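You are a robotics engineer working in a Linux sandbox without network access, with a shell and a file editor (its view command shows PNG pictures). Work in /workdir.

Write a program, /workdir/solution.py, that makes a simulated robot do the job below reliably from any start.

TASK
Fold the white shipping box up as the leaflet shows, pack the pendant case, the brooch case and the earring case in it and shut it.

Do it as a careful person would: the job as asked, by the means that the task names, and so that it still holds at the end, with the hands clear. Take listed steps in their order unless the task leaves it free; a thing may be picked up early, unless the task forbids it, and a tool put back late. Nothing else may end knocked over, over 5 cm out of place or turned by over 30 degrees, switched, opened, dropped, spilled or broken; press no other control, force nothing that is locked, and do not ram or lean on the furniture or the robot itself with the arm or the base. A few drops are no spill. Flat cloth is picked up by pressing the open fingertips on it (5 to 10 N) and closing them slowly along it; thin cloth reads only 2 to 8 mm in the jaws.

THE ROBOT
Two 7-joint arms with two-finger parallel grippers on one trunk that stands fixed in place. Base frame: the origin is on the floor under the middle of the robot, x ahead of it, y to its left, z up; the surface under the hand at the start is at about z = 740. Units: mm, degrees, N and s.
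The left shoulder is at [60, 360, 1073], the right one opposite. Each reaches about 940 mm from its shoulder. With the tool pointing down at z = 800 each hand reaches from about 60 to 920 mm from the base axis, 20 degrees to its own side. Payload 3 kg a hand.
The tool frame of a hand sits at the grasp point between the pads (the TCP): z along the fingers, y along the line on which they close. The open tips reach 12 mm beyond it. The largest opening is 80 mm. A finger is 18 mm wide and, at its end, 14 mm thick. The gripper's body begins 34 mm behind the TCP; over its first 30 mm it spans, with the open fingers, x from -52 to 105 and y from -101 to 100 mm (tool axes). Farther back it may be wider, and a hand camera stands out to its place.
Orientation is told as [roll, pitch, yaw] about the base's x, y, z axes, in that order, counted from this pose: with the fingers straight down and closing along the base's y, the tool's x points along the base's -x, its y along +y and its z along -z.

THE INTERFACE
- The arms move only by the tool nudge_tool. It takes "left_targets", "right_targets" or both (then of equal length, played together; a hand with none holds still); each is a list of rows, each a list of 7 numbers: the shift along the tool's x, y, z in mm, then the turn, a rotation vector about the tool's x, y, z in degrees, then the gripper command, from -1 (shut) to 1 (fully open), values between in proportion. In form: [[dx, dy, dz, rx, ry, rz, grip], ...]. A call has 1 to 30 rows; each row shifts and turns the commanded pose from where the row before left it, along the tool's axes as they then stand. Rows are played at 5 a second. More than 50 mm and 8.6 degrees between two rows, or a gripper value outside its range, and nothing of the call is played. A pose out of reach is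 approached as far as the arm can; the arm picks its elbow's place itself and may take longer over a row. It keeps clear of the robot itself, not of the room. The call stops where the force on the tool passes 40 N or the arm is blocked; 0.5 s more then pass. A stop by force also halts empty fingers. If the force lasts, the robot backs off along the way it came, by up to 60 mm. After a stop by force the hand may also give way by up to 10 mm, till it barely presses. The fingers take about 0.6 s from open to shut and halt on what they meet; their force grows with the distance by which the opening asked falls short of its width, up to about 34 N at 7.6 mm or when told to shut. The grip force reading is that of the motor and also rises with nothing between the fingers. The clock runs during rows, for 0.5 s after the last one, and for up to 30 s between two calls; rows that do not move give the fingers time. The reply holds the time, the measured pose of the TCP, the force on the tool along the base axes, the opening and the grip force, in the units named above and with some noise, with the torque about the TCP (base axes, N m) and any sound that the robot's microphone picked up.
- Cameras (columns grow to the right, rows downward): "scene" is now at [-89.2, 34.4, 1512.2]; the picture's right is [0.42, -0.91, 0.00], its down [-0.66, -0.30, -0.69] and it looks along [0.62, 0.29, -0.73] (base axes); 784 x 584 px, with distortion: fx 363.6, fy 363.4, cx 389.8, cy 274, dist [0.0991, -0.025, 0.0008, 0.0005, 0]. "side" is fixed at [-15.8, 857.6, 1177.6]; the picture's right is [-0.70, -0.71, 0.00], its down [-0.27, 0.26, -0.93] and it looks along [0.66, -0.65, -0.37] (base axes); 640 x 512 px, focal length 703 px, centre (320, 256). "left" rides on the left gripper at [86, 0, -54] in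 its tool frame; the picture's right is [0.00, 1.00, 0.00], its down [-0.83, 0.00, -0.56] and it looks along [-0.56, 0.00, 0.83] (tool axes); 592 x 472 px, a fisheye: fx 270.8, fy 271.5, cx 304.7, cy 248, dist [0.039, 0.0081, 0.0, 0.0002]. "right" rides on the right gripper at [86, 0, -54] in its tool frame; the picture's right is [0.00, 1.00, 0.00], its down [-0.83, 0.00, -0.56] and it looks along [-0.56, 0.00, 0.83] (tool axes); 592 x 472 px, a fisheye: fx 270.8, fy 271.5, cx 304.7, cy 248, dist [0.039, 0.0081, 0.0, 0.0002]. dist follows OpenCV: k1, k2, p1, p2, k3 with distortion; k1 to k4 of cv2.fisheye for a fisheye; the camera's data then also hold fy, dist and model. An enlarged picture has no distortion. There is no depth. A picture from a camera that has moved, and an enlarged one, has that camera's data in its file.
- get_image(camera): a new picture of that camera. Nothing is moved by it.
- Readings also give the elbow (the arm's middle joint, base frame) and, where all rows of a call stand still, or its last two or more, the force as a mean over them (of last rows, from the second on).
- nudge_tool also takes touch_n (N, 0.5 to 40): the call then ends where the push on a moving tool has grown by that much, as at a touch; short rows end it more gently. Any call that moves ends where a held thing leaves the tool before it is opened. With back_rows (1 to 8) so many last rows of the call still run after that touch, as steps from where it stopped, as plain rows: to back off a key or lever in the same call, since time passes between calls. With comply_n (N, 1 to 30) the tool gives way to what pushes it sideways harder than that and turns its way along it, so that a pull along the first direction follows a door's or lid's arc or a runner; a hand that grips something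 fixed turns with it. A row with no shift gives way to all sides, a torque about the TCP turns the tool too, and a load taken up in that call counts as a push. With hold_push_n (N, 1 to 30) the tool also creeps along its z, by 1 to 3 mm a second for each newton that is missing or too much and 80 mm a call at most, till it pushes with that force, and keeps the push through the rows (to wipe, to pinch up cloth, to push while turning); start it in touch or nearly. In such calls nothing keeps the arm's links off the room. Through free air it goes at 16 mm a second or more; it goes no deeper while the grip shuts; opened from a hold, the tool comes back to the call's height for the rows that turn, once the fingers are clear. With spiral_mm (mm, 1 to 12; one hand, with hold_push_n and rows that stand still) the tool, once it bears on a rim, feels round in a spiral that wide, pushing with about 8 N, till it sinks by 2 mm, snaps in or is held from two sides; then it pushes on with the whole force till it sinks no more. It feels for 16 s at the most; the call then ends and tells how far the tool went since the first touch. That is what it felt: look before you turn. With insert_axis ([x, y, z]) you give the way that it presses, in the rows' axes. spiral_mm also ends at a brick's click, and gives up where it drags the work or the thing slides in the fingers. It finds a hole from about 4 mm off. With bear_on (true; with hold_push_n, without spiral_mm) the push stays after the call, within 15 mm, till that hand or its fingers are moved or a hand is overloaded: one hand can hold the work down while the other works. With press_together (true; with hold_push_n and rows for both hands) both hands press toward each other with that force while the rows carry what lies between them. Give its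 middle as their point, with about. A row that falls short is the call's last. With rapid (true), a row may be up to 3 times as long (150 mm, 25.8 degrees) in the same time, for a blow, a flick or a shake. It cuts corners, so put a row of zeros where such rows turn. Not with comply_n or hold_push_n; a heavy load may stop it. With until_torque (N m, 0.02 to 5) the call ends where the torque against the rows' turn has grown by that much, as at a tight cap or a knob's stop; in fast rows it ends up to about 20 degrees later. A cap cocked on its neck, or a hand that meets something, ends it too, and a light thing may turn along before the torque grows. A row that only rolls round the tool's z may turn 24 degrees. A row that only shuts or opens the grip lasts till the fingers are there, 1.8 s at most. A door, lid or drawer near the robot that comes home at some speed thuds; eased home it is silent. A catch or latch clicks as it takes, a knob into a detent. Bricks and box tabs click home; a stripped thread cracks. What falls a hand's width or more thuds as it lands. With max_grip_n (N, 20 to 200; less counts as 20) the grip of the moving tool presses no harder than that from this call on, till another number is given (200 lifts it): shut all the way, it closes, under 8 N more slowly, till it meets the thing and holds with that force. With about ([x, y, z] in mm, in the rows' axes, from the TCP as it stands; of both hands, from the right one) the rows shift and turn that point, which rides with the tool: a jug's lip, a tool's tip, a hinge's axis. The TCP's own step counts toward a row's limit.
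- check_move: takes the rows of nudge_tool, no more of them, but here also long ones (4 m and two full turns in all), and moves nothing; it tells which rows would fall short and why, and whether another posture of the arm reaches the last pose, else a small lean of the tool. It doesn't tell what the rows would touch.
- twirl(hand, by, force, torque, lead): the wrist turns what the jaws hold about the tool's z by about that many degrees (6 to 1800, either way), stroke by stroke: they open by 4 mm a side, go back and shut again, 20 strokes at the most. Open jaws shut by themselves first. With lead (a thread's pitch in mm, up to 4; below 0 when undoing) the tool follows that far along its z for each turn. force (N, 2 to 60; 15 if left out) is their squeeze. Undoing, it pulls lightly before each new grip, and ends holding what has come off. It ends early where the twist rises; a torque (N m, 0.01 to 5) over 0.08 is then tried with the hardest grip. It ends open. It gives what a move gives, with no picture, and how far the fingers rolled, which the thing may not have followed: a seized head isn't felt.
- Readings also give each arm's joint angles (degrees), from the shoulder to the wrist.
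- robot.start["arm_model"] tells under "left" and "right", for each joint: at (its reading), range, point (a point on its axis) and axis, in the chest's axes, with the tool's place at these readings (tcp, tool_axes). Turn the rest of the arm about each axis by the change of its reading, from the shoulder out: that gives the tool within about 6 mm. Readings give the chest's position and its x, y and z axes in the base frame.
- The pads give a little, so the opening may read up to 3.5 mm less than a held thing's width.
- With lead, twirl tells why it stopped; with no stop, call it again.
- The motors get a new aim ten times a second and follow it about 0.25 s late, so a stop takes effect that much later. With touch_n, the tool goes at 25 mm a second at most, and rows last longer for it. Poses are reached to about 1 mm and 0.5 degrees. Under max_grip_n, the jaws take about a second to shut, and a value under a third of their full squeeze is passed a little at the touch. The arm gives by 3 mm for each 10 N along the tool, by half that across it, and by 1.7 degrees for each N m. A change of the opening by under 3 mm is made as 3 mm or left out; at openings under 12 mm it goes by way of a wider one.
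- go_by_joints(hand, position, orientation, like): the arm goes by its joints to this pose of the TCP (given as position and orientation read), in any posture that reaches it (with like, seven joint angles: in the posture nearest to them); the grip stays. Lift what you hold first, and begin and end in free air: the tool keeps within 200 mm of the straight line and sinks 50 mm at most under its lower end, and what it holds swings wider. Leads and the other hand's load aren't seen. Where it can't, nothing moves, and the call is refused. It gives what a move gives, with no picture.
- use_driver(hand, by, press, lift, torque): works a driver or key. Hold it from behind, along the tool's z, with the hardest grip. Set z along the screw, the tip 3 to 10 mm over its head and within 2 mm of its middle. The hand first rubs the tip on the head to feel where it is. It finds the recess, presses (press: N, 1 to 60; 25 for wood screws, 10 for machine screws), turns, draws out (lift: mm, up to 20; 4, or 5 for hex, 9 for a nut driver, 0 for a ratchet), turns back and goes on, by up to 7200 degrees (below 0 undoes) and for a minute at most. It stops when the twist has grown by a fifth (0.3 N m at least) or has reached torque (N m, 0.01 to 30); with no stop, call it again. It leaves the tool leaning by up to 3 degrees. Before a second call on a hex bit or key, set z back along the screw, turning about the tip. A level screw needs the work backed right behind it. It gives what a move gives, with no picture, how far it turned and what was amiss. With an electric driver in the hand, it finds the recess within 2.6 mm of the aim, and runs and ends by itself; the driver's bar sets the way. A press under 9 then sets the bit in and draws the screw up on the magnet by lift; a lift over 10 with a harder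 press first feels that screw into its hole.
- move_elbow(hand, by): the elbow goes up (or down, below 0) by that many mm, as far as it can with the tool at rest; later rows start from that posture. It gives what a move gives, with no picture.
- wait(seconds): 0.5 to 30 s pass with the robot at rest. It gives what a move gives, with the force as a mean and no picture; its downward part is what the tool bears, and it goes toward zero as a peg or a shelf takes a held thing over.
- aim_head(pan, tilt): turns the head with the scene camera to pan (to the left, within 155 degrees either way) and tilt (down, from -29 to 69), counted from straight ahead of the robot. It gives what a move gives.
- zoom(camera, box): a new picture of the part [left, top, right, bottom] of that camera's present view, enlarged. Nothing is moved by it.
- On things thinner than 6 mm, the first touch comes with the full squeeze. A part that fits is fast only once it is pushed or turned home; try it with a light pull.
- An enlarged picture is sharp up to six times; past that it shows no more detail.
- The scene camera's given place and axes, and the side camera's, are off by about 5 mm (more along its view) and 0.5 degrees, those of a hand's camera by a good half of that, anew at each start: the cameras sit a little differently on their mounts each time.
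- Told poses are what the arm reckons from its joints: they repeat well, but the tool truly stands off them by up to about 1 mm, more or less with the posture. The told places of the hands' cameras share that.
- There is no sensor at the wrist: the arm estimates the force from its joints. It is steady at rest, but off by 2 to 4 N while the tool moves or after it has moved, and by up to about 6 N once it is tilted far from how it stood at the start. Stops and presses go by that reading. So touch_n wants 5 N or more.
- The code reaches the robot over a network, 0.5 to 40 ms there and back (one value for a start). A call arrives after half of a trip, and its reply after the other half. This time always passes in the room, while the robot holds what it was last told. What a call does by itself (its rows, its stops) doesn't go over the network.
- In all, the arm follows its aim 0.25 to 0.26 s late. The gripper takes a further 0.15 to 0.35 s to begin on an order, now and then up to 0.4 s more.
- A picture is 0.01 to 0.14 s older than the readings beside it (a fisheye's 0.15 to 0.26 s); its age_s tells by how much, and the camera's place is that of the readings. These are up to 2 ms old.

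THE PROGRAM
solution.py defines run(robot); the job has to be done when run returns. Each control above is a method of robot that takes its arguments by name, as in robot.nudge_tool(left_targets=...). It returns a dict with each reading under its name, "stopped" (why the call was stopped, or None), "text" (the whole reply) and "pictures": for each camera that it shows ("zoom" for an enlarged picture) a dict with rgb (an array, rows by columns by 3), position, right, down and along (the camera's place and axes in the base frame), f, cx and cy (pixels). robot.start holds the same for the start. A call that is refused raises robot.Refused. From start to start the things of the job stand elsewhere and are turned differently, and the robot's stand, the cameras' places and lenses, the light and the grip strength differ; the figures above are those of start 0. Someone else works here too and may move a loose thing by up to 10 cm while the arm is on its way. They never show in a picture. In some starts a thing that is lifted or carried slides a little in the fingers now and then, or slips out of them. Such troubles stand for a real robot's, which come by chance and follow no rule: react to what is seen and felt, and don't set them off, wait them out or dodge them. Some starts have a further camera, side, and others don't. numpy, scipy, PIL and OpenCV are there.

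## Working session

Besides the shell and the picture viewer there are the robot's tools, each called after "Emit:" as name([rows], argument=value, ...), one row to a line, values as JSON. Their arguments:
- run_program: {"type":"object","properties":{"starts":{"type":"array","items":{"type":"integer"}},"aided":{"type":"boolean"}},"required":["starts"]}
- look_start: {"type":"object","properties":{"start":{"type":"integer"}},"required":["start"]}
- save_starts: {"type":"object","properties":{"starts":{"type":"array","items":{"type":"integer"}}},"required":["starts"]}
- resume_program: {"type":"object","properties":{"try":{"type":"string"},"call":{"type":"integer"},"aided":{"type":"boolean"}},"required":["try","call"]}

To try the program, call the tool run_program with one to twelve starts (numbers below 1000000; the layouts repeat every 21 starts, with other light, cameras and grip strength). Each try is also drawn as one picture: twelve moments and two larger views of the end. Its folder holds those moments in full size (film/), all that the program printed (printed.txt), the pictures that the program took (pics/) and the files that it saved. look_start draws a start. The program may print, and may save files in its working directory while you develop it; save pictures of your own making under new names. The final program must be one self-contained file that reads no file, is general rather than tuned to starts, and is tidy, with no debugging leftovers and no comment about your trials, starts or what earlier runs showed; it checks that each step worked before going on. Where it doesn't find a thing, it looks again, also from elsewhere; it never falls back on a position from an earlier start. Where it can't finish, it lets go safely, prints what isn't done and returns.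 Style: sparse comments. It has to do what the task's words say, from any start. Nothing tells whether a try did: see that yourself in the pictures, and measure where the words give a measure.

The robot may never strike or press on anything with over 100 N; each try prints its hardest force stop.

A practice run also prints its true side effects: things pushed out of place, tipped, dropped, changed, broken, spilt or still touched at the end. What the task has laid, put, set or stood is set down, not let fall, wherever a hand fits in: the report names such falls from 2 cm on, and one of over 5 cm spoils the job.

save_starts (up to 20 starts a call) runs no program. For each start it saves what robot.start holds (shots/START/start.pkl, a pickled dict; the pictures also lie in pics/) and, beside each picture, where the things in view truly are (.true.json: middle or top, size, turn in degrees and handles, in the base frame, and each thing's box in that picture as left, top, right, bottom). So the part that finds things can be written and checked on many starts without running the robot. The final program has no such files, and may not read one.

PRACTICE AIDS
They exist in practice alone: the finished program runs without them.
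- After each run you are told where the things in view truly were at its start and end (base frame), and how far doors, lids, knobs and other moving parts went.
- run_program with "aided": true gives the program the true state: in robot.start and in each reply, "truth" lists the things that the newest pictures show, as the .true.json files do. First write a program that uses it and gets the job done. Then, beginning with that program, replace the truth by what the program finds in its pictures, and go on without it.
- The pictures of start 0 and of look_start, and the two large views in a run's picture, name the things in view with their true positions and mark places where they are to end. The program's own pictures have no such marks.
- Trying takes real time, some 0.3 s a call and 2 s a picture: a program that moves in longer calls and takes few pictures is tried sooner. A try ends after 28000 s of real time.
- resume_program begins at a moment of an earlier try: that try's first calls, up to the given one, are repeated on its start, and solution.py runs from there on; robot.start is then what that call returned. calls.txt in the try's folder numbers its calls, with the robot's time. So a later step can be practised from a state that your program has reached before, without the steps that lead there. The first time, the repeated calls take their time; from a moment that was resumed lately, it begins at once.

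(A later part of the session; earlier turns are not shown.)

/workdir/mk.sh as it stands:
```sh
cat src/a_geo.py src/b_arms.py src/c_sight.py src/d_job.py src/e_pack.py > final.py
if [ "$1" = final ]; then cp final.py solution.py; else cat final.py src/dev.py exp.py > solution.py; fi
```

```bash
cd /workdir; sed -n 1,300p src/d_job.py
```

```text
WORK = vec(500, 40)         # where both hands reach all round the blank
TRAY = vec(500, 115)        # where the right arm has room behind the lid
CLEAR = {'left': vec(450, 400, 1000), 'right': vec(450, -200, 1000)}
YAW_MIDDLE = {'left': -65, 'right': 65}
HOLD = 26


def lowest(R, width):
    """How far the lowest corner of the fingertips lies under the TCP."""
    return max(-(R @ vec(x, y, TIP))[2] for x in (-8, 8) for y in (-width / 2 - 15, width / 2 + 15))


def by_point(p, R, point, width):
    """The pose that brings a point of the tool to p."""
    return Pose(vec(*p) - R @ vec(*point), R, width)


class Bench(Arms):
    """Moves and looks in the frame of the box."""

    def __init__(self, robot):
        super().__init__(robot)
        self.box = Box(*WORK, TABLE, 0)
        self.mounts = {hand: np.zeros(6) for hand in HANDS}
        self.calibrated = False

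    def together(self, paths, **options):
        def in_base(p=None, R=None, width=None):
            return Pose(None if p is None else self.box.to_base(p), None if R is None else self.box.axes @ R, width)
        return self.play({h: [in_base(*pose) for pose in poses] for h, poses in paths.items()}, **options)

    def move(self, hand, *poses, **options):
        return self.together({hand: poses}, **options)

    def at(self, hand):
        return self.box.to_box(self.aim[hand].p)

    def give(self, hand):
        """How far the hand is pushed off its aim."""
        return self.box.axes.T @ (self.pose(hand).p - self.aim[hand].p)

    def grip(self, hand, width, **options):
        self.move(hand, Pose(None, None, width), settle=3, **options)

    def rise(self, hand, z=130):
        p = self.at(hand)
        if p[2] < z - 3:
            self.move(hand, Pose((p[0], p[1], z)), free=True)

    def over(self, hand, p, yaw, lean=0, width=None, z=130):
        """Up, across and round to above p, the way that keeps the wrist in its range."""
        self.rise(hand, min(z, 130))
        R = self.box.axes.T @ self.aim[hand].R
        now = np.degrees(np.arctan2(-R[0, 1] - R[1, 0], R[1, 1] - R[0, 0]))
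        now = YAW_MIDDLE[hand] + wrap(now - YAW_MIDDLE[hand])
        goal = vec(p[0], p[1], z)
        halfway = [Pose((self.at(hand) + goal) / 2, attitude((now + yaw) / 2))] if abs(now - yaw) > 100 else []
        self.move(hand, *halfway, Pose(goal, attitude(yaw, lean), width), step=45, angle=8, free=True, tuck=hand == 'right')

    def park(self, hand):
        self.over(hand, self.box.to_box(CLEAR[hand]), 0, width=80, z=240)

    def bear_down(self, hand, pose, push):
        """Lowers a hand to a pose in which it touches, and leaves it pressing there."""
        self.move(hand, pose._replace(p=pose.p + 6 * UP), settle=1, free=True)
        self.move(hand, Pose(pose.p - push / STIFFNESS * UP), step=2.5, settle=1)
        short = push / STIFFNESS - self.give(hand)[2]
        if short > 6:
            raise Trouble('the holding hand met nothing')
        if abs(short) > 1.2:
            self.move(hand, Pose(self.at(hand) - short * UP), step=2.5, settle=1)
        self.pressing[hand] = self.aim[hand]

    def hold(self, hand, u, v, lean, width=80, push=HOLD):
        """Holds a flat panel down, with the fingers side by side along u."""
        R = attitude(90, lean)
        self.over(hand, (u, v), 90, lean, width)
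        self.observe()
        self.bear_down(hand, Pose(vec(u, v, 2 * CARD + lowest(R, width)), R, width), push)

    def view(self, camera):
        self.shot = self.robot.get_image(camera=camera)
        return View(self.shot['pictures'][camera], camera, {h: self.pose(h) for h in HANDS}, self.mounts.get(camera, np.zeros(6)))

    def views(self):
        self.wait(0.5)
        return [self.view(h) for h in HANDS]

    def spread_hands(self, yaw=0, apart=150, z=190):
        self.together({h: [Pose(vec(-10, k * apart, z), attitude(-k * yaw))] for h, k in SIDE.items()},
                      step=45, angle=8, free=True)

    def look_poses(self, yaw=0, apart=150):
        self.spread_hands(yaw, apart)
        return self.views()

    def observe(self, *unknown, parts=NAMES, views=None):
        """Updates the box from the hands' cameras; these creases may stand at any angle. Gives their angles."""
        views, before = views or self.views(), self.box
        box, found, share = fit_box(views, before, unknown, parts)
        if share < 0.65:
            other = fit_box(views, search_near(views, before, unknown, parts), unknown, parts)
            if other[1] > 1.2 * found and other[2] > share + 0.1:
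                box, found, share = other
        if share < 0.38:
            raise Trouble('the box is not where it was')
        self.box = box
        if np.linalg.norm(box.place[:2] - before.place[:2]) > 15 and min(self.at(h)[2] for h in HANDS) < 180:
            raise Trouble('the box has moved')
        return [box.angles[name] for name in unknown]

    def clear_hands(self):
        spots = [('right', -230), ('left', 170)]
        for hand, v in spots[::-1] if self.at('left')[1] < 0 else spots:
            self.rise(hand, 240 if hand == 'right' else 130)
            self.over(hand, (-10, v), 0, z=240)

    def look_views(self):
        self.clear_hands()
        return self.views()

    def look(self, *unknown):
        """Observes the box with both hands high above it."""
        return self.observe(*unknown, views=self.look_views())

    def fix(self, views, *unknown):
        """Observes the box where its place is known only roughly."""
        self.box = search_near(views, self.box, unknown)
        if not self.calibrated:
            self.box = refine(views, self.box, mounts=self.mounts, reaches=(6, 4, 3))
        self.observe(*unknown, views=views)

    def expect(self, angles):
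        self.box = self.box.but(angles)

    def find_box(self, *unknown):
        """Looks for the box from the head, then fixes it from above."""
        for hand in HANDS:
            self.park(hand)
        for pan, tilt in ((15, 45), (0, 50), (30, 40)):
            self.robot.aim_head(pan=pan, tilt=tilt)
            scene = self.view('scene')
            box = search_box(scene, self.box, WORK + (70, 0))
            found, shown = support([scene], box, NAMES, 3, stark=True)
            if found > 0.45 * shown > 25:
                self.box = box
                return self.fix(self.look_views(), *unknown)
        raise Trouble('the box is not in sight')

    def calibrate(self):
        """Views from three sides tell the blank's place and how the cameras sit on the hands."""
        views = self.look_poses() + self.look_poses(90, 190) + self.look_poses(180, 160)
        self.box = refine(views, self.box, mounts=self.mounts, reaches=(10, 7, 5, 3, 2.5, 2))
        self.spread_hands(90, 190)
        found, shown = support(views, self.box)
        if found < 0.7 * shown:
            raise Trouble('the views of the blank disagree')
        self.calibrated = True

    def off(self, place, most):
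        return np.linalg.norm(self.box.place[:2] - place) > most or abs(self.box.place[3]) > most / 2.5

    def drag(self):
        """Slides the blank under light fingertips toward the work place."""
        spots = {'left': vec(0, 95, 2 * CARD + TIP), 'right': vec(0, -185, 2 * CARD + TIP)}
        way = vec(*(WORK - self.box.place[:2]), 0, -self.box.place[3])
        goal = self.box.but(shift=way + np.clip(0.3 * way, -45, 45))
        self.together({h: [Pose(p + 8 * UP, attitude(0), 80)] for h, p in spots.items()}, settle=1, free=True)
        self.together({h: [Pose(p - 3.5 * UP)] for h, p in spots.items()}, step=2, settle=2)
        level = np.mean([self.give(h)[2] for h in HANDS]) - 3.5
        self.play({h: [Pose(goal.to_base(p + (level - 3.5) * UP), goal.axes @ attitude(0))] for h, p in spots.items()},
                  step=10, angle=2, settle=2)
        z = np.mean([self.pose(h).p[2] for h in HANDS]) - 2 * CARD - TIP + 0.3
        self.play({h: [Pose(self.aim[h].p + 20 * UP)] for h in HANDS}, step=5)
        self.box = Box(*WORK, z, 0, self.box.angles)
        self.fix(self.look_poses())

    def place_blank(self, most):
        for _ in range(4):
            if not self.off(WORK, most):
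                return
            self.drag()
        raise Trouble('the blank does not come to the work place')


class Edge:
    """A flap that lies flat, worked by the back of an upright shut finger."""

    def __init__(self, name, along, length, yaw):
        self.name, self.length, self.yaw = name, length, yaw
        self.out = vec(*PANELS[name].out, 0)
        self.hinge = self.out * (self.out[:2] @ PANELS[name].hinge) + along * (1 - np.abs(self.out)) * (1, 1, 0)

    def finger(self, r, z):
        """The pose with the finger's back r beyond the crease and its tip at height z."""
        return Pose(self.hinge + self.out * (r + FINGER) + UP * (z + TIP))

    def angle_under(self, p):
        """The flap's angle when it is pushed past upright by a hand at p."""
        return np.degrees(np.arctan2(p[2] - TIP - CARD, (p - self.hinge) @ self.out - FINGER))

    def pushing(self, angle):
        """Up to upright the finger's back bears on the flap's edge, from there on its tip on the flap's face."""
        r = self.length - 7.5
        if angle > 90:
            return self.finger(r * cos(angle) + CARD * sin(angle), CARD + r * sin(angle) - CARD * cos(angle))
        rub = np.interp(angle, (40, 70), (2.5, 0))
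        return self.finger(self.length * cos(angle) + CARD * sin(angle) - rub, np.clip(self.length * sin(angle) - 9, 2, r + CARD))


class Folder(Bench):
    """The steps of the leaflet. A crease keeps about 0.6 of the angle at which it has been held."""

    def start_flap(self, hand, edge, top=48, dwell=2):
        """Breaks a crease: the fingertip feels for the cut edge, presses on it and takes it up by friction."""
        length = edge.length
        self.over(hand, edge.finger(length + 8, 0).p, edge.yaw, width=0)
        self.move(hand, edge.finger(length + 6, 7), settle=1, free=True)
        self.move(hand, edge.finger(length + 6, 0.2), step=1.5)
        for r in np.arange(length, length - 9, -2):
            self.move(hand, edge.finger(r, 0.2), step=1, settle=1)
            give = self.give(hand) @ edge.out
            if give > 1.6:
                break
        else:
            raise Trouble(f'the edge of the {edge.name} was not felt')
        slip = r + give - length
        self.move(hand, *[edge.finger(slip + (length - 3.6) * cos(t), 0.2 + (length - 2) * sin(t))
                          for t in np.arange(0, top + 1, 3)], step=5, settle=2)
        self.wait(dwell)
        self.move(hand, edge.finger(length + 6, length * sin(top)), edge.finger(length + 6, 7), step=8, free=True)

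    def bend(self, hand, edge, now, top, dwell=8, firm=False):
        """Pushes a started flap from the angle now on to top; firm makes up for the give of the arm."""
        length, now = edge.length, min(now, 88)
        start = edge.finger(length + 6, max(7, length * sin(now) - 9))
        if np.linalg.norm(self.at(hand) - start.p) > 8:
            self.over(hand, start.p, edge.yaw, width=0)
            self.move(hand, start, settle=1, free=True)
        self.move(hand, *[edge.pushing(t) for t in (*np.arange(now - 3, top, 5), top)], step=5, settle=1)
        for aim in range(int(top) + 4, 174, 4) if firm else ():
            if edge.angle_under(self.at(hand) + self.give(hand)) > top or self.give(hand)[2] * STIFFNESS > 20:
                break
            self.move(hand, edge.pushing(aim), step=1.5, settle=2)
        self.wait(dwell)
        self.move(hand, *[edge.pushing(t) for t in np.arange(top, 90, -12)], edge.finger(length + 6, length - 5), step=10)
        self.rise(hand, 110)

    def raise_sides(self):
        for k, side in ((-1, 'near side'), (1, 'far side')):
            if self.box.angles[side] > 30:
                continue
            self.over('right', (k * 60, -150), 90, width=0)
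            self.hold('left', -k * 12, 25, -42)
            edge = Edge(side, -25, 47.5, 90)
            self.observe()
            self.start_flap('right', edge)
            self.bend('right', edge, 22, 88, 5)
            self.rise('left', 60)
            self.expect({side: 48})
            if self.observe(side)[0] < 30:
                raise Trouble(f'the {side} did not come up')

    def crease_sides(self):
        self.over('right', (100, -100), 90, width=0)
        self.hold('left', 0, 150, -35)
        self.observe()
        for side in ('far side', 'near side'):
            for top in (144, 152):
                if self.box.angles[side] < 81:
                    self.bend('right', Edge(side, 0, 47.5, 90), self.box.angles[side], top, firm=True)
                    self.expect(dict(zip(family(side), (87, -15, -15))))
                    self.observe(*family(side))
            if self.box.angles[side] < 76:
                raise Trouble(f'the {side} does not stay up')

    def fold_ear(self, hand, k, m, top):
        """Turns in the ear of side k (-1 near, 1 far) at end m (-1 back, 1 front) with a finger's narrow side.

        The finger rises on the way, which lifts the ear's tip over the slot in the base.
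        """
        yaw = 0 if k < 0 else -180 * m

        def pushing(t, gap=0):
            along, across = vec(-k * sin(t), m * cos(t), 0), vec(k * cos(t), m * sin(t), 0)
            axis = vec(k * 97.5, m * 68, TIP + np.interp(t, (40, 80, 105, 140), (10, 15, 15, 11)))
            return Pose(axis + 47 * along + (10.5 + gap) * across, attitude(yaw + k * m * max(t, 0)), 0)

        name = f"{'near' if k < 0 else 'far'} {'back' if m < 0 else 'front'} ear"
        start = min(self.box.angles[name] - 12, 45)
        self.over(hand, pushing(start, 12).p, yaw + k * m * max(start, 0), width=0)
        self.move(hand, pushing(start, 12), settle=1, free=True)
        self.move(hand, pushing(start, 4), *[pushing(t) for t in np.linspace(start, top, 28)], step=9, angle=8.4, settle=1)
        self.wait(8)
        self.move(hand, *[pushing(t) for t in np.linspace(top, 65, 10)[1:]], step=12, angle=8.4)
        self.rise(hand)
        self.expect({name: 0.58 * top})
        self.observe(name)
```

```bash
cd /workdir; sed -n 301,600p src/d_job.py
```

```text
    def fold_ears(self, hand, m, tops, least):
        end = 'back' if m < 0 else 'front'
        for k, side in ((-1, 'near'), (1, 'far')):
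            name = f'{side} {end} ear'
            self.observe(name)
            for top in tops:
                if self.box.angles[name] < least:
                    self.fold_ear(hand, k, m, top)
            if self.box.angles[name] < least - 10:
                raise Trouble(f'the {name} does not stay in')

    def fold_back_ears(self):
        """These go in past square, or their tips would pin the back wall down."""
        if 'left' not in self.pressing:
            self.over('right', (0, -150), 90, width=0)
            self.hold('left', 0, 150, -35)
        self.fold_ears('right', -1, (158, 168), 86)

    def fold_front_ears(self):
        self.over('right', (0, -160), 90, z=150)
        self.over('left', (-60, 190), 0, z=150)
        self.hold('right', 0, -160, 20)
        self.fold_ears('left', 1, (141, 152), 72)

    def raise_front(self):
        """Lifts the wall's free end, gets a slanted finger under it and stands the wall up."""
        if self.box.angles['front'] > 35:
            return
        self.over('left', (0, 200), 0, width=0)
        self.hold('right', 0, -48, 0, 50, 28)
        self.observe()
        if self.box.angles['rim'] + self.box.angles['inner'] < 15:
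            self.start_flap('left', Edge('rim', 0, 52.7, 0), 62, 5)
            self.rise('left', 90)
            self.expect({'rim': 23, 'inner': 4})
            if self.observe('rim')[0] + self.box.angles['inner'] < 15:
                raise Trouble('the front wall was not started')
        R = attitude(90, -45)

        def under(v, z):
            return by_point((0, v, z), R, (9, 0, TIP), 0)

        def lifting(t):
            r = np.interp(t, (25, 65), (86, 61))
            return under(72 + r * cos(t), CARD + r * sin(t))

        self.over('left', under(178, 0).p, 90, -45, 0, z=100)
        self.move('left', under(178, 14), settle=1, free=True)
        self.move('left', under(161, 14), *[lifting(t) for t in np.arange(12, 101, 4)], step=6, settle=1)
        self.wait(8)
        self.move('left', *[lifting(t) for t in (90, 75, 60)], under(135, 55), under(160, 80), step=12)
        self.over('left', (0, 170), 0, z=150)
        self.expect({'front': 52, 'rim': 26})
        if self.observe('front')[0] < 35:
            raise Trouble('the front wall did not come up')

    def square_sides(self):
        """Sides that lean out hold the ears too high for the wall's top to pass over them."""
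        self.over('left', (-100, 150), -90, width=0, z=150)
        self.hold('right', 0, -160, 20)
        self.observe()
        for side in ('near side', 'far side'):
            self.bend('left', Edge(side, -15, 47.5, -90), 82, 96, 3)
            self.expect({side: 89})

    def roll_front(self):
        """Rolls the wall over the ears with one finger's back, then swings its inner half down between the jaws."""
        def corner(p, width, tilt=0, outer=False):
            return by_point(p, attitude(0, -tilt), (0, -width / 2 - FINGER * outer, TIP), width)

        def way(t):
            return vec(0, cos(t), sin(t))

        def on_inner(wall, bend, r, share):
            return (vec(0, 72, CARD) + 48 * way(wall) + 6 * way(wall + bend * share) + r * way(wall + bend)
                    + CARD * way(wall + bend - 90))

        def on_wall(p, width=80):
            return by_point(p, attitude(0, -30), (0, width / 2, TIP), width)

        def tucking(bend):
            p = vec(0, 65 - 38 * sin(bend) + CARD * cos(bend), 48 + 38 * cos(bend) + CARD * sin(bend))
            tilt = np.interp(bend, (105, 155), (15, -8))
            return corner(p, (75 - p[1]) / cos(tilt), tilt)

        self.over('left', (0, 170), 0, width=60, z=150)
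        self.hold('right', 0, -98, 20)
        self.observe()
        bent = self.box.angles['rim'] + self.box.angles['inner']
        if self.box.angles['front'] < 80 and bent < 70:
            least = min(bent + 12, 82)
            path = [corner(on_inner(a, max(b, least), 33, 0.9), 60, outer=True)
                    for a, b in ((52, 45), (65, 45), (78, 46), (88, 50), (90, 60))]
            path += [corner(on_inner(90, max(b, least), 38, 1), width, tilt, True)
                     for b, width, tilt in ((66, 56, 4), (74, 50, 8), (82, 47, 12))]
            self.move('left', *[corner((0, 128, z), 60, outer=True) for z in (95, 78)], settle=1, free=True)
        else:
            path = [on_wall(vec(0, 72, CARD) + 36 * way(t) + CARD * way(t - 90)) for t in (45, 60, 75, 90)]
            path = [on_wall((0, 118, 23)), *path, on_wall((0, 74, 37.5), 47)]
            self.move('left', on_wall((0, 118, 90)), on_wall((0, 118, 60)), settle=1, free=True)
        self.move('left', *path, corner((0, 29, 50), 47, 15), step=5, jaws=6)
        self.move('left', *[tucking(b) for b in (100, 110, 120, 130, 140, 150, 156)], step=2.5)

    def lock_front(self):
        """Pinches the double wall low down and rocks the jaws till both tabs click into the base."""
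        def pinching(v, z, lean, width=0):
            return by_point((0, v, z), attitude(0, lean), (0, 0, TIP), width)

        def rock(pull):
            self.move('left', pinching(62, 12, 8, 30), step=2.5, settle=1, max_grip_n=20)
            self.move('left', pinching(67, 12, 8, 12), pinching(68, 12, 8), step=2.5, jaws=3.1, settle=4)
            for lean in (-3, 8, -5, 9, -7, 10):
                if self.clicks < 2:
                    self.move('left', pinching(pull, 12, lean), step=2.5, angle=2.5, settle=2)
            self.move('left', pinching(68.5, 13, 0), step=2.5, angle=2.5)
            self.grip('left', 30)

        if self.box.angles['front'] < 80:
            self.clicks = 0
            self.square_sides()
        if self.clicks < 2:
            self.roll_front()
            for pull in (70, 72, 74):
                if self.clicks < 2:
                    rock(pull)
            self.expect({'front': 90, 'rim': 83, 'inner': 96})
            if self.look('front')[0] < 80 or self.clicks < 2:
                raise Trouble('the tabs did not click home')
        self.expect({'rim': 83, 'inner': 96})

    def grip_front(self):
        self.move('left', Pose((0, 68.5, 90), attitude(0), 34), free=True)
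        self.move('left', Pose((0, 68.5, 45)), step=10, settle=1, max_grip_n=20)
        self.move('left', Pose(None, None, 0), jaws=3.1, settle=4)
        if not 6 < self.pose('left').width < 14:
            raise Trouble('the front wall is not in the jaws')

    def draw_tray(self):
        """Draws the tray to its place by the front wall."""
        for _ in range(3):
            if not self.off(TRAY, 15):
                return
            self.look()
            self.grip_front()
            self.box = Box(*TRAY, self.box.place[2], 0, self.box.angles)
            self.move('left', Pose((0, 68.5, 45.5), attitude(0)), step=8, angle=2, settle=2)
            self.grip('left', 34)
            self.fix(self.look_views())
        raise Trouble('the tray does not come to its place')

    def start_back(self):
        """Breaks the back wall's crease by tipping the tray up; lifting the lid might break the lid's crease instead."""
        def tipped(t):
            return Pose(vec(0, -72, CARD) + turn([t, 0, 0]) @ vec(0, 140.5, 45), attitude(0, t / 4))

        self.over('left', (0, 68.5), 0, width=34, z=150)
        self.hold('right', 0, -94, 30)
        self.observe()
        self.grip_front()
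        self.move('left', *[tipped(t) for t in range(2, 21, 2)], step=5)
        self.wait(2)
        self.move('left', *[tipped(t) for t in range(18, -1, -2)], step=8, settle=1)
        self.grip('left', 34)
        if self.look('front', 'back')[0] < 80:
            raise Trouble('the front wall has come loose')

    def hold_lid(self):
        self.hold('left', 0, -142, -42, push=28)
        self.expect({'back': 0, 'lid': 0})
        self.observe(parts=family('back'))

    def hold_rim(self, yaw=90):
        pose = by_point((0, 70, 51), attitude(yaw, -44), (-8 * sin(yaw), 0, TIP), 80)
        self.over('left', pose.p, yaw, -44, 80)
        self.observe()
        self.bear_down('left', pose, 22)

    def swing_back(self, entry, r, top, dwell):
        """Gets a slanted finger under the lid's end and stands the back wall up with it."""
        R = attitude(-90, 45)

        def under(v, z):
            return by_point((0, v, z), R, (9, 0, TIP), 0)

        def lifting(t):
            return under(-72 - r * cos(t), CARD + r * sin(t))

        self.over('right', under(entry, 0).p, -90, 45, 0, z=110)
        self.hold_rim()
        self.move('right', under(entry, 14.5), settle=1, free=True)
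        self.move('right', under(-77 - r, 14.5), lifting(7), lifting(12), step=6)
        self.move('right', *[lifting(t) for t in np.linspace(15, top, 30)], step=12)
        self.wait(dwell)
        self.move('right', *[lifting(t) for t in np.linspace(top, 35, 14)[1:]], under(-285, 110), step=18)

    def raise_back(self):
        """The flap is started first, so that a finger gets under the lid."""
        if self.box.angles['back'] > 20:
            return
        self.lock_front()
        self.draw_tray()
        self.start_back()
        if self.box.angles['flap'] < 25:
            self.over('right', (-60, -304), 0, width=0)
            self.hold_lid()
            edge = Edge('flap', -58, 39, 0)
            self.start_flap('right', edge)
            self.bend('right', edge, 20, 70, 3)
            self.expect({'flap': 36})
            if self.observe('flap', parts=family('back'))[0] < 25:
                raise Trouble('the flap did not come up')
            self.over('left', (0, 100), 0)
            self.expect({'back': 4})
        self.swing_back(-302, 198, 102, 0.5)
        self.rise('right', 230)
        self.over('right', (-60, -200), 0, z=230)
        self.expect({'back': 36})
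        if self.observe('back', 'lid')[0] < 20:
            raise Trouble('the back wall did not come up')

    def lay_lid(self):
        """Lays the lid back on the table by a wing, where its creases can be worked."""
        def on_wing(t):
            return Pose(vec(-112, -72 - 125 * cos(t) + FINGER, 3 + 125 * sin(t) + TIP))

        if 'left' not in self.pressing:
            self.hold_rim()
        self.over('right', on_wing(55).p, 0, width=0, z=230)
        self.move('right', on_wing(55), free=True)
        self.move('right', *[on_wing(t) for t in np.arange(50, 1, -4)], step=10)
        self.wait(2)
        self.rise('right')
        self.rise('left')
        self.expect({'back': 9})
        self.observe('back', 'lid')

    def fold_tucks(self):
        """The wings have to lean in to pass the side walls; the flap has to spring out against the front wall."""
        self.draw_tray()
        if self.box.angles['back'] > 18:
            self.lay_lid()
        self.over('right', (-140, -250), 90, width=0)
        self.hold_lid()
        tucks = ((Edge('near wing', -205, 39.7, 90), 162, 91), (Edge('far wing', -205, 39.7, 90), 162, 91),
                 (Edge('flap', -58, 39, 0), 112, 57))
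        for edge, top, least in tucks:
            for _ in range(3):
                now = self.box.angles[edge.name]
                if now >= least:
                    break
                if now < 12:
                    self.start_flap('right', edge)
                elif now > least - 15:
                    top = min(top + (least + 3 - now) / 0.6, 174)
                self.bend('right', edge, max(now, 20), top)
                self.expect({edge.name: max(now, 0.58 * top)})
                self.observe(edge.name, parts=family('back'))
            if self.box.angles[edge.name] < least - 3:
                raise Trouble(f'the {edge.name} does not stay folded')
        self.over('right', (0, -300), 0)
        self.over('left', (0, 100), 0, width=80)
        self.expect({'back': 10})
        self.observe('back')

    def stand_back(self):
        self.draw_tray()
        if self.box.angles['back'] < 35:
            self.swing_back(-290, 162, 100, 8)
            self.expect({'back': 52})
            if self.look('back', 'lid')[0] < 35:
                raise Trouble('the back wall does not stay up')
```

```bash
cd /workdir; cat src/e_pack.py; cat src/dev.py
```

```text
OVER_CASES = 54            # heights of the hand with a case in it
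OVER_WALLS = 80


class Job(Folder):
    """Packing and shutting, and the order of all steps."""

    def __init__(self, robot):
        super().__init__(robot)
        self.cases = {}
        self.packed = set()

    def slot(self, case):
        """The cases stand in a row that leaves room for the wings."""
        gap, before = 6, CASES[:CASES.index(case)]
        first = -(sum(c.width + gap for c in CASES) - gap) / 2
        return vec(first + sum(c.width + gap for c in before) + case.width / 2, -2, 2 * CARD + CASE_HEIGHT)

    def survey_cases(self, wanted):
        """Looks over the table from a few places till the wanted case is seen."""
        for strict, spot in product((1, 0.7), ((540, 400), (480, 130), (640, 520), (380, 400))):
            self.over('left', self.box.to_box(vec(*spot, 0)), 0, width=80, z=230)
            self.wait(0.5)
            view, z = self.view('left'), self.box.place[2] + CASE_HEIGHT + 4
            self.cases.pop(wanted, None)
            for case in CASES:
                border = case_outline(view, case, vec(spot[0] + 50, spot[1], z), 300, strict)
                if border is not None and case not in self.packed:
                    self.cases[case] = fit_case([(view.origin, border)], case, z)
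            if wanted in self.cases:
                return
        raise Trouble(f'the {wanted.name} is not in sight')

    def sight(self, case, near, half=70):
        self.wait(0.5)
        view = self.view('left')
        border = case_outline(view, case, near, half)
        if border is None:
            raise Trouble(f'the {case.name} is not where it was')
        return view.origin, border

    def grip_yaw(self, case, place):
        """Of the two ways to grip a case, the one with more room for the fingers."""
        x, y, _, yaw = place
        obstacles = [square(*spot, other.width)[:, :2] for other, spot in self.cases.items()]
        for u, v, half in ((-97, 0, (2, 72)), (97, 0, (2, 72)), (0, 68.5, (97, 5)), (-70, -68, (28, 3)), (70, -68, (28, 3))):
            obstacles.append(np.array([self.box.to_base((u + i * half[0], v + j * half[1], 0))[:2] for i in (-1, 1) for j in (-1, 1)]))

        def room(way):
            fingers = vec(*[(a, k * (case.width / 2 + b), 0) for a in (-9, 0, 9) for b in (6, 13, 20) for k in (-1, 1)])
            fingers = (fingers @ turn([0, 0, way]).T)[:, :2] + (x, y)
            return min(10, *(outside(fingers, corners).min() for corners in obstacles)) - abs(way) / 100

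        way = wrap(yaw, 90)
        return max((way, way - 90), key=room) - self.box.place[3]

    def holds(self, case):
        return self.aim['left'].width < 1 and abs(self.pose('left').width - case.width) < 5

    def pick(self, case):
        place, opening, sightings = self.cases.pop(case), case.width + 14, []
        for height, half in ((130, 130), (50, 55), (22, 55)):
            p, yaw = self.box.to_box(place[:3]), self.grip_yaw(case, place)
            if height > 40:
                self.over('left', p, yaw, width=opening, z=p[2] + height)
            elif self.move('left', Pose(p + height * UP, attitude(yaw)), step=5, touch_n=9, free=True):
                raise Trouble(f'a finger met something beside the {case.name}')
            sightings.append(self.sight(case, place[:3], half))
            before, place = place, fit_case(sightings[-1:], case, place[2])
            if len(sightings) > 1 and np.linalg.norm(place[:2] - before[:2]) > 9:
                raise Trouble(f'the {case.name} has moved')
            place = fit_case(sightings, case, place[2])
        p, yaw = self.box.to_box(place[:3]), yaw + wrap(place[3] - self.box.place[3] - yaw, 90)
        self.move('left', Pose(p + 20 * UP, attitude(yaw)), settle=1, free=True)
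        if self.move('left', Pose(p - UP), step=5, settle=1, touch_n=9):
            raise Trouble(f'a finger met the {case.name}')
        self.move('left', Pose(None, None, 0), settle=6, max_grip_n=20)
        if not self.holds(case):
            self.grip('left', opening)
            raise Trouble(f'the {case.name} is not in the jaws')

    def carry(self, case):
        """Keeps the case low, except where it has to pass over a wall."""
        (u, v, _), p = self.slot(case), self.at('left')
        way = [Pose((p[0], p[1], OVER_CASES))]
        if p[1] > 125:
            way += [Pose((u, 125, OVER_CASES), attitude(0)), Pose((u, 120, OVER_WALLS)), Pose((u, v, OVER_WALLS))]
        elif abs(p[0]) > 97 or abs(p[1]) > 72:
            way += [Pose((p[0], p[1], OVER_WALLS), attitude(0)), Pose((u, v, OVER_WALLS))]
        self.move('left', *way, Pose((u, v, OVER_CASES), attitude(0)), step=25, carrying=True, free=True)

    def in_jaws(self, case):
        """How the case is shifted and turned against the hand."""
        tcp = self.pose('left').p
        sighting = self.sight(case, tcp, 55)
        if not self.holds(case):
            raise Trouble(f'the {case.name} slipped out')
        place = fit_case([sighting], case, tcp[2])
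        return self.box.axes.T @ (place[:3] - tcp), wrap(place[3] - self.box.place[3], 90)

    def release(self):
        """Lowers a held case till it stands, and lets it go."""
        with suppress(Trouble):
            while self.give('left')[2] < 0.9 and self.at('left')[2] > 10:
                self.move('left', Pose(self.at('left') - 2 * UP), step=2, settle=1, carrying=True)
        self.grip('left', self.pose('left').width + 14)
        self.rise('left', 100)

    def set_down(self, case):
        for _ in range(3):
            offset, twist = self.in_jaws(case)
            p = self.slot(case) - turn([0, 0, -twist]) @ offset
            self.move('left', Pose((p[0], p[1], OVER_CASES), attitude(-twist)), settle=1, carrying=True, free=True)
            if not self.move('left', Pose(p + 6 * UP), step=5, carrying=True, touch_n=9) or self.at('left')[2] < p[2] + 10:
                break
            self.move('left', Pose((p[0], p[1], OVER_CASES), attitude(0)), step=10, settle=1, carrying=True, free=True)
        self.release()

    def in_slot(self, case):
        goal = self.box.to_base(self.slot(case))
        place = self.cases[case] = fit_case([self.sight(case, goal)], case, goal[2])
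        miss = np.r_[self.box.to_box(place[:3]) - self.slot(case), wrap(place[3] - self.box.place[3], 90)]
        return np.all(np.abs(miss) < (4.5, 59 - case.width / 2, 11, 7))

    def pack(self, case):
        """A case that has slipped into the tray beside a wall can't be gripped, and stays if it is not in the way."""
        self.draw_tray()
        self.park('right')
        self.packed.discard(case)
        if case not in self.cases:
            self.survey_cases(case)
        u, v, _ = self.box.to_box(self.cases[case][:3])
        if abs(u) < 97 and 10 < abs(v) < 72:
            self.over('left', (u, v), 0, width=80)
        else:
            self.pick(case)
            self.observe()
            self.carry(case)
            self.set_down(case)
        if not self.in_slot(case):
            raise Trouble(f'the {case.name} does not lie in its place')
        self.packed.add(case)

    def check_packing(self):
        self.over('left', (25, 0), 0, width=80)
        for case in CASES:
            if not self.in_slot(case):
                self.pack(case)

    def shut(self):
        """The right hand brings the lid over and backs the box from behind while the left one tucks the flap in."""
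        def on_lid(z, t, r, lean, width):
            R = attitude(0, lean)
            along, outward = vec(0, -cos(t), sin(t)), vec(0, -sin(t), -cos(t))
            sunk = min(0, FINGER * R[:, 1] @ outward)
            return by_point(vec(-20, -72, z) + r * along + (CARD - sunk) * outward, R, (0, width / 2, TIP), width)

        def rising(t):
            return on_lid(CARD, t, np.interp(t, (50, 88), (172, 122.7)), 50, np.interp(t, (55, 88), (0, 80)))

        def falling(t, r=72.7):
            behind = np.degrees(np.arccos(np.clip((CARD - r * cos(t) - CARD * sin(t)) / 80, 0, 1)))
            return on_lid(49.5, t, r, min(behind, np.interp(t, (110, 159), (50, 30))), 80)

        def corner(v, z):
            return by_point((0, v, z), attitude(-90, -38), (-8, 0, TIP), 80)

        def on_flap(flap, gape, r):
            t = gape - flap
            return corner(-72 + 133 * cos(gape) + r * cos(t) - CARD * sin(t), 49.5 + 133 * sin(gape) + r * sin(t) + CARD * cos(t))

        self.stand_back()
        self.over('right', (-20, -285), 0, 50, 0)
        self.hold_rim(-90)
        start = min(self.box.angles['back'], 55) - 8
        self.move('right', rising(start), settle=1, free=True)
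        self.move('right', *[rising(t) for t in np.arange(start, 89, 4)], step=10)
        self.move('right', *[falling(t) for t in range(95, 146, 5)], step=5, settle=1)
        self.move('left', Pose(self.at('left') + 10 * UP), step=5)
        self.move('left', corner(105, 85), step=10, free=True)
        self.move('right', *[falling(t) for t in (150, 155, 159.5)], step=5, settle=1)
        self.move('left', *[on_flap(f, 20.5, 30) for f in range(50, 106, 5)], step=4, settle=1)
        for gape, r in ((18.5, 29), (16.5, 25), (14, 19)):
            self.together({'left': [on_flap(103, gape, r)], 'right': [falling(180 - gape)]}, step=2, settle=1)
        self.move('left', corner(75, 66), corner(110, 90), step=5)
        self.move('right', *[falling(t) for t in (172, 178, 182)], step=2, settle=2)
        self.wait(3)
        self.move('right', Pose(self.at('right') + (0, -2, 4)), step=2)
        self.move('right', Pose(self.at('right') + (0, -20, 60)), step=5)
        self.over('left', (0, 150), 0, z=150)
        self.over('right', (0, -150), 0, z=150)
        self.expect({'back': 90, 'lid': 90, 'flap': 90, 'near wing': 90, 'far wing': 90})
        if self.observe('lid')[0] + self.box.angles['back'] < 175:
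            raise Trouble('the lid did not stay shut')

    def lay_out(self):
        self.find_box()
        self.drag()
        self.place_blank(9)
        self.calibrate()

    def steps(self):
        """Each step with the creases that it may leave at any angle."""
        sides = family('near side') + family('far side')
        return [('laying out the blank', self.lay_out, []),
                ('raising the sides', self.raise_sides, ['near side', 'far side']),
                ('creasing the sides', self.crease_sides, sides),
                ('folding in the back ears', self.fold_back_ears, ['near back ear', 'far back ear']),
                ('folding in the front ears', self.fold_front_ears, ['near front ear', 'far front ear']),
                ('raising the front wall', self.raise_front, ['front', 'rim']),
                ('locking the front wall', self.lock_front, family('front')),
                ('raising the back wall', self.raise_back, family('front') + ['back', 'flap']),
                ('folding the wings and the flap', self.fold_tucks, ['back', 'near wing', 'far wing', 'flap']),
                ('standing the back wall up', self.stand_back, ['back', 'lid']),
                *[(f'packing the {case.name}', partial(self.pack, case), []) for case in CASES],
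                ('checking the packing', self.check_packing, []),
                ('shutting the lid', self.shut, ['back', 'lid'])]

    def back_off(self):
        """Takes the working hand out along its fingers, then the holding one straight up."""
        if any(self.holds(case) for case in CASES):
            self.release()
        for hand in sorted(HANDS, key=lambda h: h in self.pressing):
            _, R, width = self.pose(hand)
            holding = hand in self.pressing
            with suppress(Trouble):
                if self.aim[hand].width < width - 3:
                    self.grip(hand, min(width + 24, 80))
                if self.at(hand)[2] < 220:
                    self.play({hand: [Pose(self.aim[hand].p + (14 * UP if holding else -40 * R[:, 2]))]}, step=5)
                    self.rise(hand)
        for hand, k in SIDE.items():
            u, v, z = self.at(hand)
            if z < 120:
                self.move(hand, Pose((u, v + 60 * k, 130)), step=10, free=True)

    def recover(self, creases):
        """Gets both hands clear and finds out how the box stands."""
        self.back_off()
        try:
            self.look(*creases)
        except Trouble:
            self.find_box(*creases)
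        if self.calibrated and self.box.angles['front'] < 20:
            self.place_blank(25)

    def attempt(self, name, step, creases):
        for count in range(6):
            try:
                if count:
                    self.recover(creases)
                step()
                return True
            except (Trouble, self.robot.Refused) as trouble:
                print(f'{name}: {trouble}')
        return False

    def finish(self):
        for part in (self.back_off, self.clear_hands):
            try:
                part()
            except (Trouble, self.robot.Refused) as trouble:
                print(f'getting clear: {trouble}')


def run(robot):
    job = Job(robot)
    steps = job.steps()
    while steps and job.attempt(*steps[0]):
        steps.pop(0)
    job.finish()
    print('Not done: ' + ', '.join(step[0] for step in steps) if steps else 'The box is folded, packed and shut.')


# ---- development only ----
import time as _time
def say(*a): print(*a, file=open('out.txt', 'a'))
np.set_printoptions(precision=1, suppress=True, linewidth=200)
def _ab(n): return ''.join(w[0] for w in n.split()) if ' ' in n else n[:2]
_TRUE = {'front wall': 'front', 'wall top': 'rim', 'inner wall': 'inner', 'back wall': 'back', 'lid': 'lid', 'lid flap': 'flap'}
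def _mine(n):
    n = n.replace('white shipping box', '').strip()
    return _TRUE.get(n) or n.replace('right', 'near').replace('left', 'far').replace('lid wing', 'wing')
class Spy:
    def __init__(s, robot): s._r = robot; s.start = robot.start; s.Refused = robot.Refused; s.n = 0; s.job = None; s.hard = None
    def __getattr__(s, name):
        f = getattr(s._r, name)
        def call(**k):
            r = f(**k); s.n += 1; j = s.job
            if 'left_position' in r:
                import inspect
                who = [x.function for x in inspect.stack(0) if x.function not in ('call', 'play', 'move', 'together', 'do', 'run', '<module>', '_run_code', '_run_module_as_main')][:2]
                txt = ' '.join(f"{h[0].upper() if h + '_targets' in k else h[0]}{j.box.to_box(vec(*r[h + '_position']))}F{vec(*r[h + '_contact_force']).round()}w{r[h + '_grip_width']:.1f}g{r[h + '_grip_force']:.0f}" for h in HANDS)
                rows = max([len(v) for kk, v in k.items() if kk.endswith('targets')] or [0])
                open('joints.txt', 'a').write(f"{s.n} {r['t']:.1f} {r['left_joint angles']} {r['left_elbow']} {r['right_joint angles']} {r['right_elbow']}\n")
                heard = [x[:200] for x in r['text'].split('\n') if 'heard' in x or 'out of reach' in x or 'leant' in x]
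                hard = [x for x in r['text'].split('\n') if 'hardest press' in x]
                if hard and hard != s.hard: s.hard = hard; print('  !!', r['t'], hard[0][-22:], (who or [''])[0])
                open('log.txt', 'a').write(re.sub(r' +', ' ', f"{s.n} {r['t']:.1f} {(who or ['run'])[0]}:{rows or name} {txt} {(r['stopped'] or '')[:75]} {' '.join(heard)}").replace('[ ', '[').replace('. ', ' ').replace('.]', ']') + '\n')
            return r
        return call
class Dev(Job):
    def __init__(s, robot):
        robot = Spy(robot); robot.job = s
        super().__init__(robot); s.truth = {}; s.shown = {}; s.loud = False; s.npic = 0; s.cheat = False
    def view(s, camera):
        v = super().view(camera)
        for t in s.shot.get('truth', []): s.truth[_mine(t['name'])] = t
        s.npic += 1
        return v
    def observe(s, *u, **k):
        s.truth = {} if not k.get('views') else s.truth
        before = s.box; views = k['views'] = k.get('views') or s.views()
        try:
            try: super().observe(*u, **k)
            except Trouble:
                print(f'  LOST o{s.npic}')
                if not s.cheat: raise
        finally:
            import pickle
            pickle.dump(([(v.picture, v.camera, {h: tuple(p) for h, p in v.hands.items()}, s.mounts[v.camera]) for v in views], before.place, before.angles, u, k.get('parts', NAMES), s.truth), open(f'obs{s.npic:03d}.pkl', 'wb'))
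            T = s.truth; b = T.get('')
            f, n = support(views, s.box, k.get('parts', NAMES))
            f2, n2 = support(views, s.box, k.get('parts', NAMES), 3, True)
            err = b and s.box.place[[0, 1, 3]] - vec(*b['centre'][:2], wrap(b['yaw'] + 180))
            ang = []
            for name, a in s.box.angles.items():
                t = T.get(name, {}).get('now')
                if name in u or (t is not None and abs(a - t) > 4.5 and abs(a - t - s.shown.get(name, 0)) > 3):
                    ang.append(f"{_ab(name)}={a:.0f}" + ('' if t is None else f"/{t:.0f}"))
                if t is not None: s.shown[name] = a - t
            say(f"  {s.reply['t']:.0f} o{s.npic} {s.box.place[[0, 1, 3]]} e{err} {f:.0f}/{n} s{f2 / max(n2, 1):.2f}/{n2}{'H' * bool(s.pressing)}", *ang)
        if s.cheat:
            if b and max(abs(err)) > 3.5 and not b['tilt']: s.box.place[[0, 1, 3]] -= err; print(f'  CHEAT place o{s.npic}', err)
            for name in s.box.angles:
                t = T.get(name, {}).get('now')
                if t is not None and abs(t - s.box.angles[name]) > 12 and name not in ('inner', 'rim') and name in k.get('parts', NAMES) and (name != 'back' or 'parts' not in k): print(f'  CHEAT o{s.npic} {name} {s.box.angles[name]:.0f}/{t:.0f}'); s.box.angles[name] = t; s.shown[name] = 0
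        return [s.box.angles[n] for n in u]
    def sight(s, case, near, half=70):
        s.wait(0.5); s.truth = {}
        view = s.view('left'); border = case_outline(view, case, near, half); t = s.truth.get(case.name)
        import pickle
        pickle.dump((view.picture, s.mounts['left'], case.name, near, half, t, tuple(s.pose('left'))), open(f'case{s.npic:03d}.pkl', 'wb'))
        if border is None: raise Trouble(f'the {case.name} is not where it was')
        x = fit_case([(view.origin, border)], case, near[2])
        say(f"  {s.reply['t']:.0f} c{s.npic} {case.name[:2]} {x} e{t and np.r_[x[:3] - t['centre'] - 10 * UP, wrap(x[3] - t['yaw'], 90)]} tilt{t and t['tilt']}")
        return view.origin, border
    def state(s):
        return (s.box.place.round(2).tolist(), {k: round(float(v), 1) for k, v in s.box.angles.items()}, {k: v.round(2).tolist() for k, v in s.mounts.items()})
    def restore(s, st, press=()):
        s.box = Box(*st[0], st[1]); s.mounts = {k: vec(*v) for k, v in st[2].items()}; s.calibrated = True
        for h, p in press: s.aim[h] = s.pressing[h] = s.aim[h]._replace(p=vec(*p))
    def true(s, tag, *names, cams=('scene', 'left')):
        s.truth = {}
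        for c in cams: s.view(c)
        print('  #', f"{s.reply['t']:.0f}", tag, s.box.to_box(s.pose('left').p), s.force('left').round(), f"w{s.pose('left').width:.1f} g{s.reply['left_grip_force']:.0f}", 'CLICK' * s.reply['text'].count('click'), *[f"{_ab(n)}={t['now']:.1f}" for n, t in sorted(s.truth.items()) if any(x == n or x == 'side' and x in n for x in names) and 'now' in t])
    def do(s, first=0, last=99, retry=False):
        for i, (name, step, creases) in list(enumerate(s.steps()))[first:last + 1]:
            say(f"== {i} {name} t={s.reply['t']:.1f}")
            open('states.txt', 'a').write(f"{i} {s.robot.n} {s.reply['t']:.1f} {s.state()!r} {[(h, p.p.round(1).tolist()) for h, p in s.pressing.items()]}\n")
            try:
                if retry:
                    if not s.attempt(name, step, creases): raise Trouble('gave up')
                else: step()
            except Trouble as e:
                print('TROUBLE', s.reply['t'], e); s.view('scene'); return
        open('states.txt', 'a').write(f"{i+1} {s.robot.n} {s.reply['t']:.1f} {s.state()!r} {[(h, p.p.round(1).tolist()) for h, p in s.pressing.items()]}\n")
```

Emit:
resume_program(try="086_start46", call=639, aided=true)

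```text
start 46: the program ran to its end; ended at 1167 s after 106 calls; force stops 0; side effects: order pendant was dropped, not set down; order brooch was dropped, not set down; pendant case was let fall 6 cm into its place; brooch case was let fall 5 cm into its place; picture: runs/088_start46/film.png
truly, at the start (base frame, mm): white shipping box middle [620.0, 120.0, 741.0], turned -180.0 degrees; pendant case middle [630.0, 396.0, 756.0], turned 47.0 degrees; white shipping box inside top [620.0, 118.0, 743.0], turned -180.0 degrees; brooch case middle [563.0, 448.0, 756.0], turned 53.0 degrees; earring case middle [497.0, 498.0, 756.0], turned 58.0 degrees; order board middle [563.0, 448.0, 743.0], turned 53.0 degrees; white shipping box right front ear middle [499.0, 217.0, 741.0], turned to -0.0 degrees (shut 90.0, open 0.0); white shipping box right back ear middle [500.0, 24.0, 741.0], turned to 0.0 degrees (shut 90.0, open 0.0); white shipping box right side middle [499.0, 120.0, 741.0], turned to 0.0 degrees (shut 90.0, open 0.0); white shipping box inner wall middle [620.0, 270.0, 741.0], turned to 0.0 degrees (shut 90.0, open 0.0); white shipping box right lid wing middle [510.0, -70.0, 741.0], turned to 0.0 degrees (shut 90.0, open 0.0); white shipping box wall top middle [620.0, 243.0, 741.0], turned to -0.0 degrees (shut 90.0, open 0.0); white shipping box front wall middle [620.0, 215.0, 741.0], turned to -0.0 degrees (shut 90.0, open 0.0); white shipping box back wall middle [620.0, 24.0, 741.0], turned to -0.0 degrees (shut 90.0, open 0.0); white shipping box lid middle [620.0, -67.0, 741.0], turned to 0.0 degrees (shut 90.0, open 0.0); white shipping box lid flap middle [620.0, -153.0, 741.0], turned to 0.0 degrees (shut 90.0, open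 0.0)
truly, at the end (base frame, mm): white shipping box middle [501.0, 119.0, 741.0], turned 179.0 degrees; pendant case middle [448.0, 146.0, 753.0], turned 89.0 degrees; white shipping box inside top [500.0, 117.0, 743.0], turned 179.0 degrees; brooch case middle [506.0, 116.0, 753.0], turned 88.0 degrees; earring case middle [560.0, 115.0, 753.0], turned 179.0 degrees; white shipping box wall top middle [501.0, 188.0, 790.0], turned to 80.1 degrees (shut 90.0, open 0.0); white shipping box front wall middle [501.0, 191.0, 766.0], turned to 89.5 degrees (shut 90.0, open 0.0); white shipping box inner wall middle [501.0, 184.0, 767.0], turned to 98.9 degrees (shut 90.0, open 0.0); white shipping box lid flap middle [501.0, 179.0, 766.0], turned to 85.5 degrees (shut 90.0, open 0.0); white shipping box right front ear middle [434.0, 188.0, 766.0], turned to 89.6 degrees (shut 90.0, open 0.0); white shipping box left front ear middle [569.0, 187.0, 766.0], turned to 89.6 degrees (shut 90.0, open 0.0); white shipping box lid middle [500.0, 112.0, 787.0], turned to 94.2 degrees (shut 90.0, open 0.0); white shipping box back wall middle [500.0, 46.0, 766.0], turned to 87.5 degrees (shut 90.0, open 0.0); white shipping box right back ear middle [430.0, 51.0, 765.0], turned to 89.4 degrees (shut 90.0, open 0.0); white shipping box left back ear middle [569.0, 50.0, 766.0], turned to 89.4 degrees (shut 90.0, open 0.0); white shipping box right lid wing middle [410.0, 116.0, 769.0], turned to 96.4 degrees (shut 90.0, open 0.0)
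truly, parts that move: white shipping box right front ear turns from 90 (shut) to 0 (open) degrees: -0 at the start, -20.3 to 140.4 on the way, 89.6 at the end; white shipping box right back ear turns from 90 (shut) to 0 (open) degrees: 0 at the start, -20.7 to 156.9 on the way, 89.4 at the end; white shipping box right side turns from 90 (shut) to 0 (open) degrees: 0 at the start, 0 to 145.1 on the way, 90 at the end; white shipping box inner wall turns from 90 (shut) to 0 (open) degrees: 0 at the start, 0 to 109.2 on the way, 98.9 at the end; white shipping box right lid wing turns from 90 (shut) to 0 (open) degrees: 0 at the start, 0 to 162.4 on the way, 96.4 at the end; white shipping box wall top turns from 90 (shut) to 0 (open) degrees: -0 at the start, -0.2 to 97.5 on the way, 80.1 at the end; white shipping box front wall turns from 90 (shut) to 0 (open) degrees: -0 at the start, -0 to 91 on the way, 89.5 at the end; white shipping box back wall turns from 90 (shut) to 0 (open) degrees: -0 at the start, -1.1 to 90.6 on the way, 87.5 at the end
  # 1022 break [ -0.3 118.3  89.2] [1. 0. 3.] w79.7 g0  ba=90.6 fl=63.1 li=51.9
shutting the lid: injected
  # 1091 break [-0.7 73.2 67.7] [2. 2. 4.] w80.0 g0  ba=90.4 fl=101.2 li=73.6
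shutting the lid: injected
```

```bash
cd /workdir; sh mk.sh final; python3 - <<'E'
import ast,re
src=open('solution.py').read()
t=ast.parse(src)
names=set()
for n in ast.walk(t):
    if isinstance(n,(ast.FunctionDef,ast.ClassDef)): names.add(n.name)
    if isinstance(n,ast.Assign):
        for x in n.targets:
            for y in ast.walk(x):
                if isinstance(y,ast.Name): names.add(y.id)
                if isinstance(y,ast.Attribute): names.add(y.attr)
    if isinstance(n,(ast.Import,ast.ImportFrom)):
        for a in n.names: names.add(a.asname or a.name)
    if isinstance(n,ast.arg): names.add(n.arg)
for n in sorted(names):
    c=len(re.findall(r'\b'+re.escape(n)+r'\b',src))
    if c<2: print('unused',n)
print(max(len(l) for l in src.split('\n')), len(src.split('\n')))
E
python3 -m pyflakes solution.py 2>&1 | head; grep -n "#" solution.py; grep -n "open(\|truth\|pickle" solution.py; grep -n "self.shot" solution.py
```

```text
unused force
unused run
137 1430
python3.13: No module named pyflakes
19:TIP = 12.0          # fingertips beyond the TCP
20:FINGER = 13.5       # thickness of a fingertip
21:STIFFNESS = 2.7     # N for each mm that the arm gives
22:CARD = 1.5          # half the card's thickness
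165:                # card that passes between shut fingers is reported as a lost grip
585:WORK = vec(500, 40)         # where both hands reach all round the blank
586:TRAY = vec(500, 115)        # where the right arm has room behind the lid
1158:OVER_CASES = 54            # heights of the hand with a case in it
666:        self.shot = self.robot.get_image(camera=camera)
667:        return View(self.shot['pictures'][camera], camera, {h: self.pose(h) for h in HANDS}, self.mounts.get(camera, np.zeros(6)))
```

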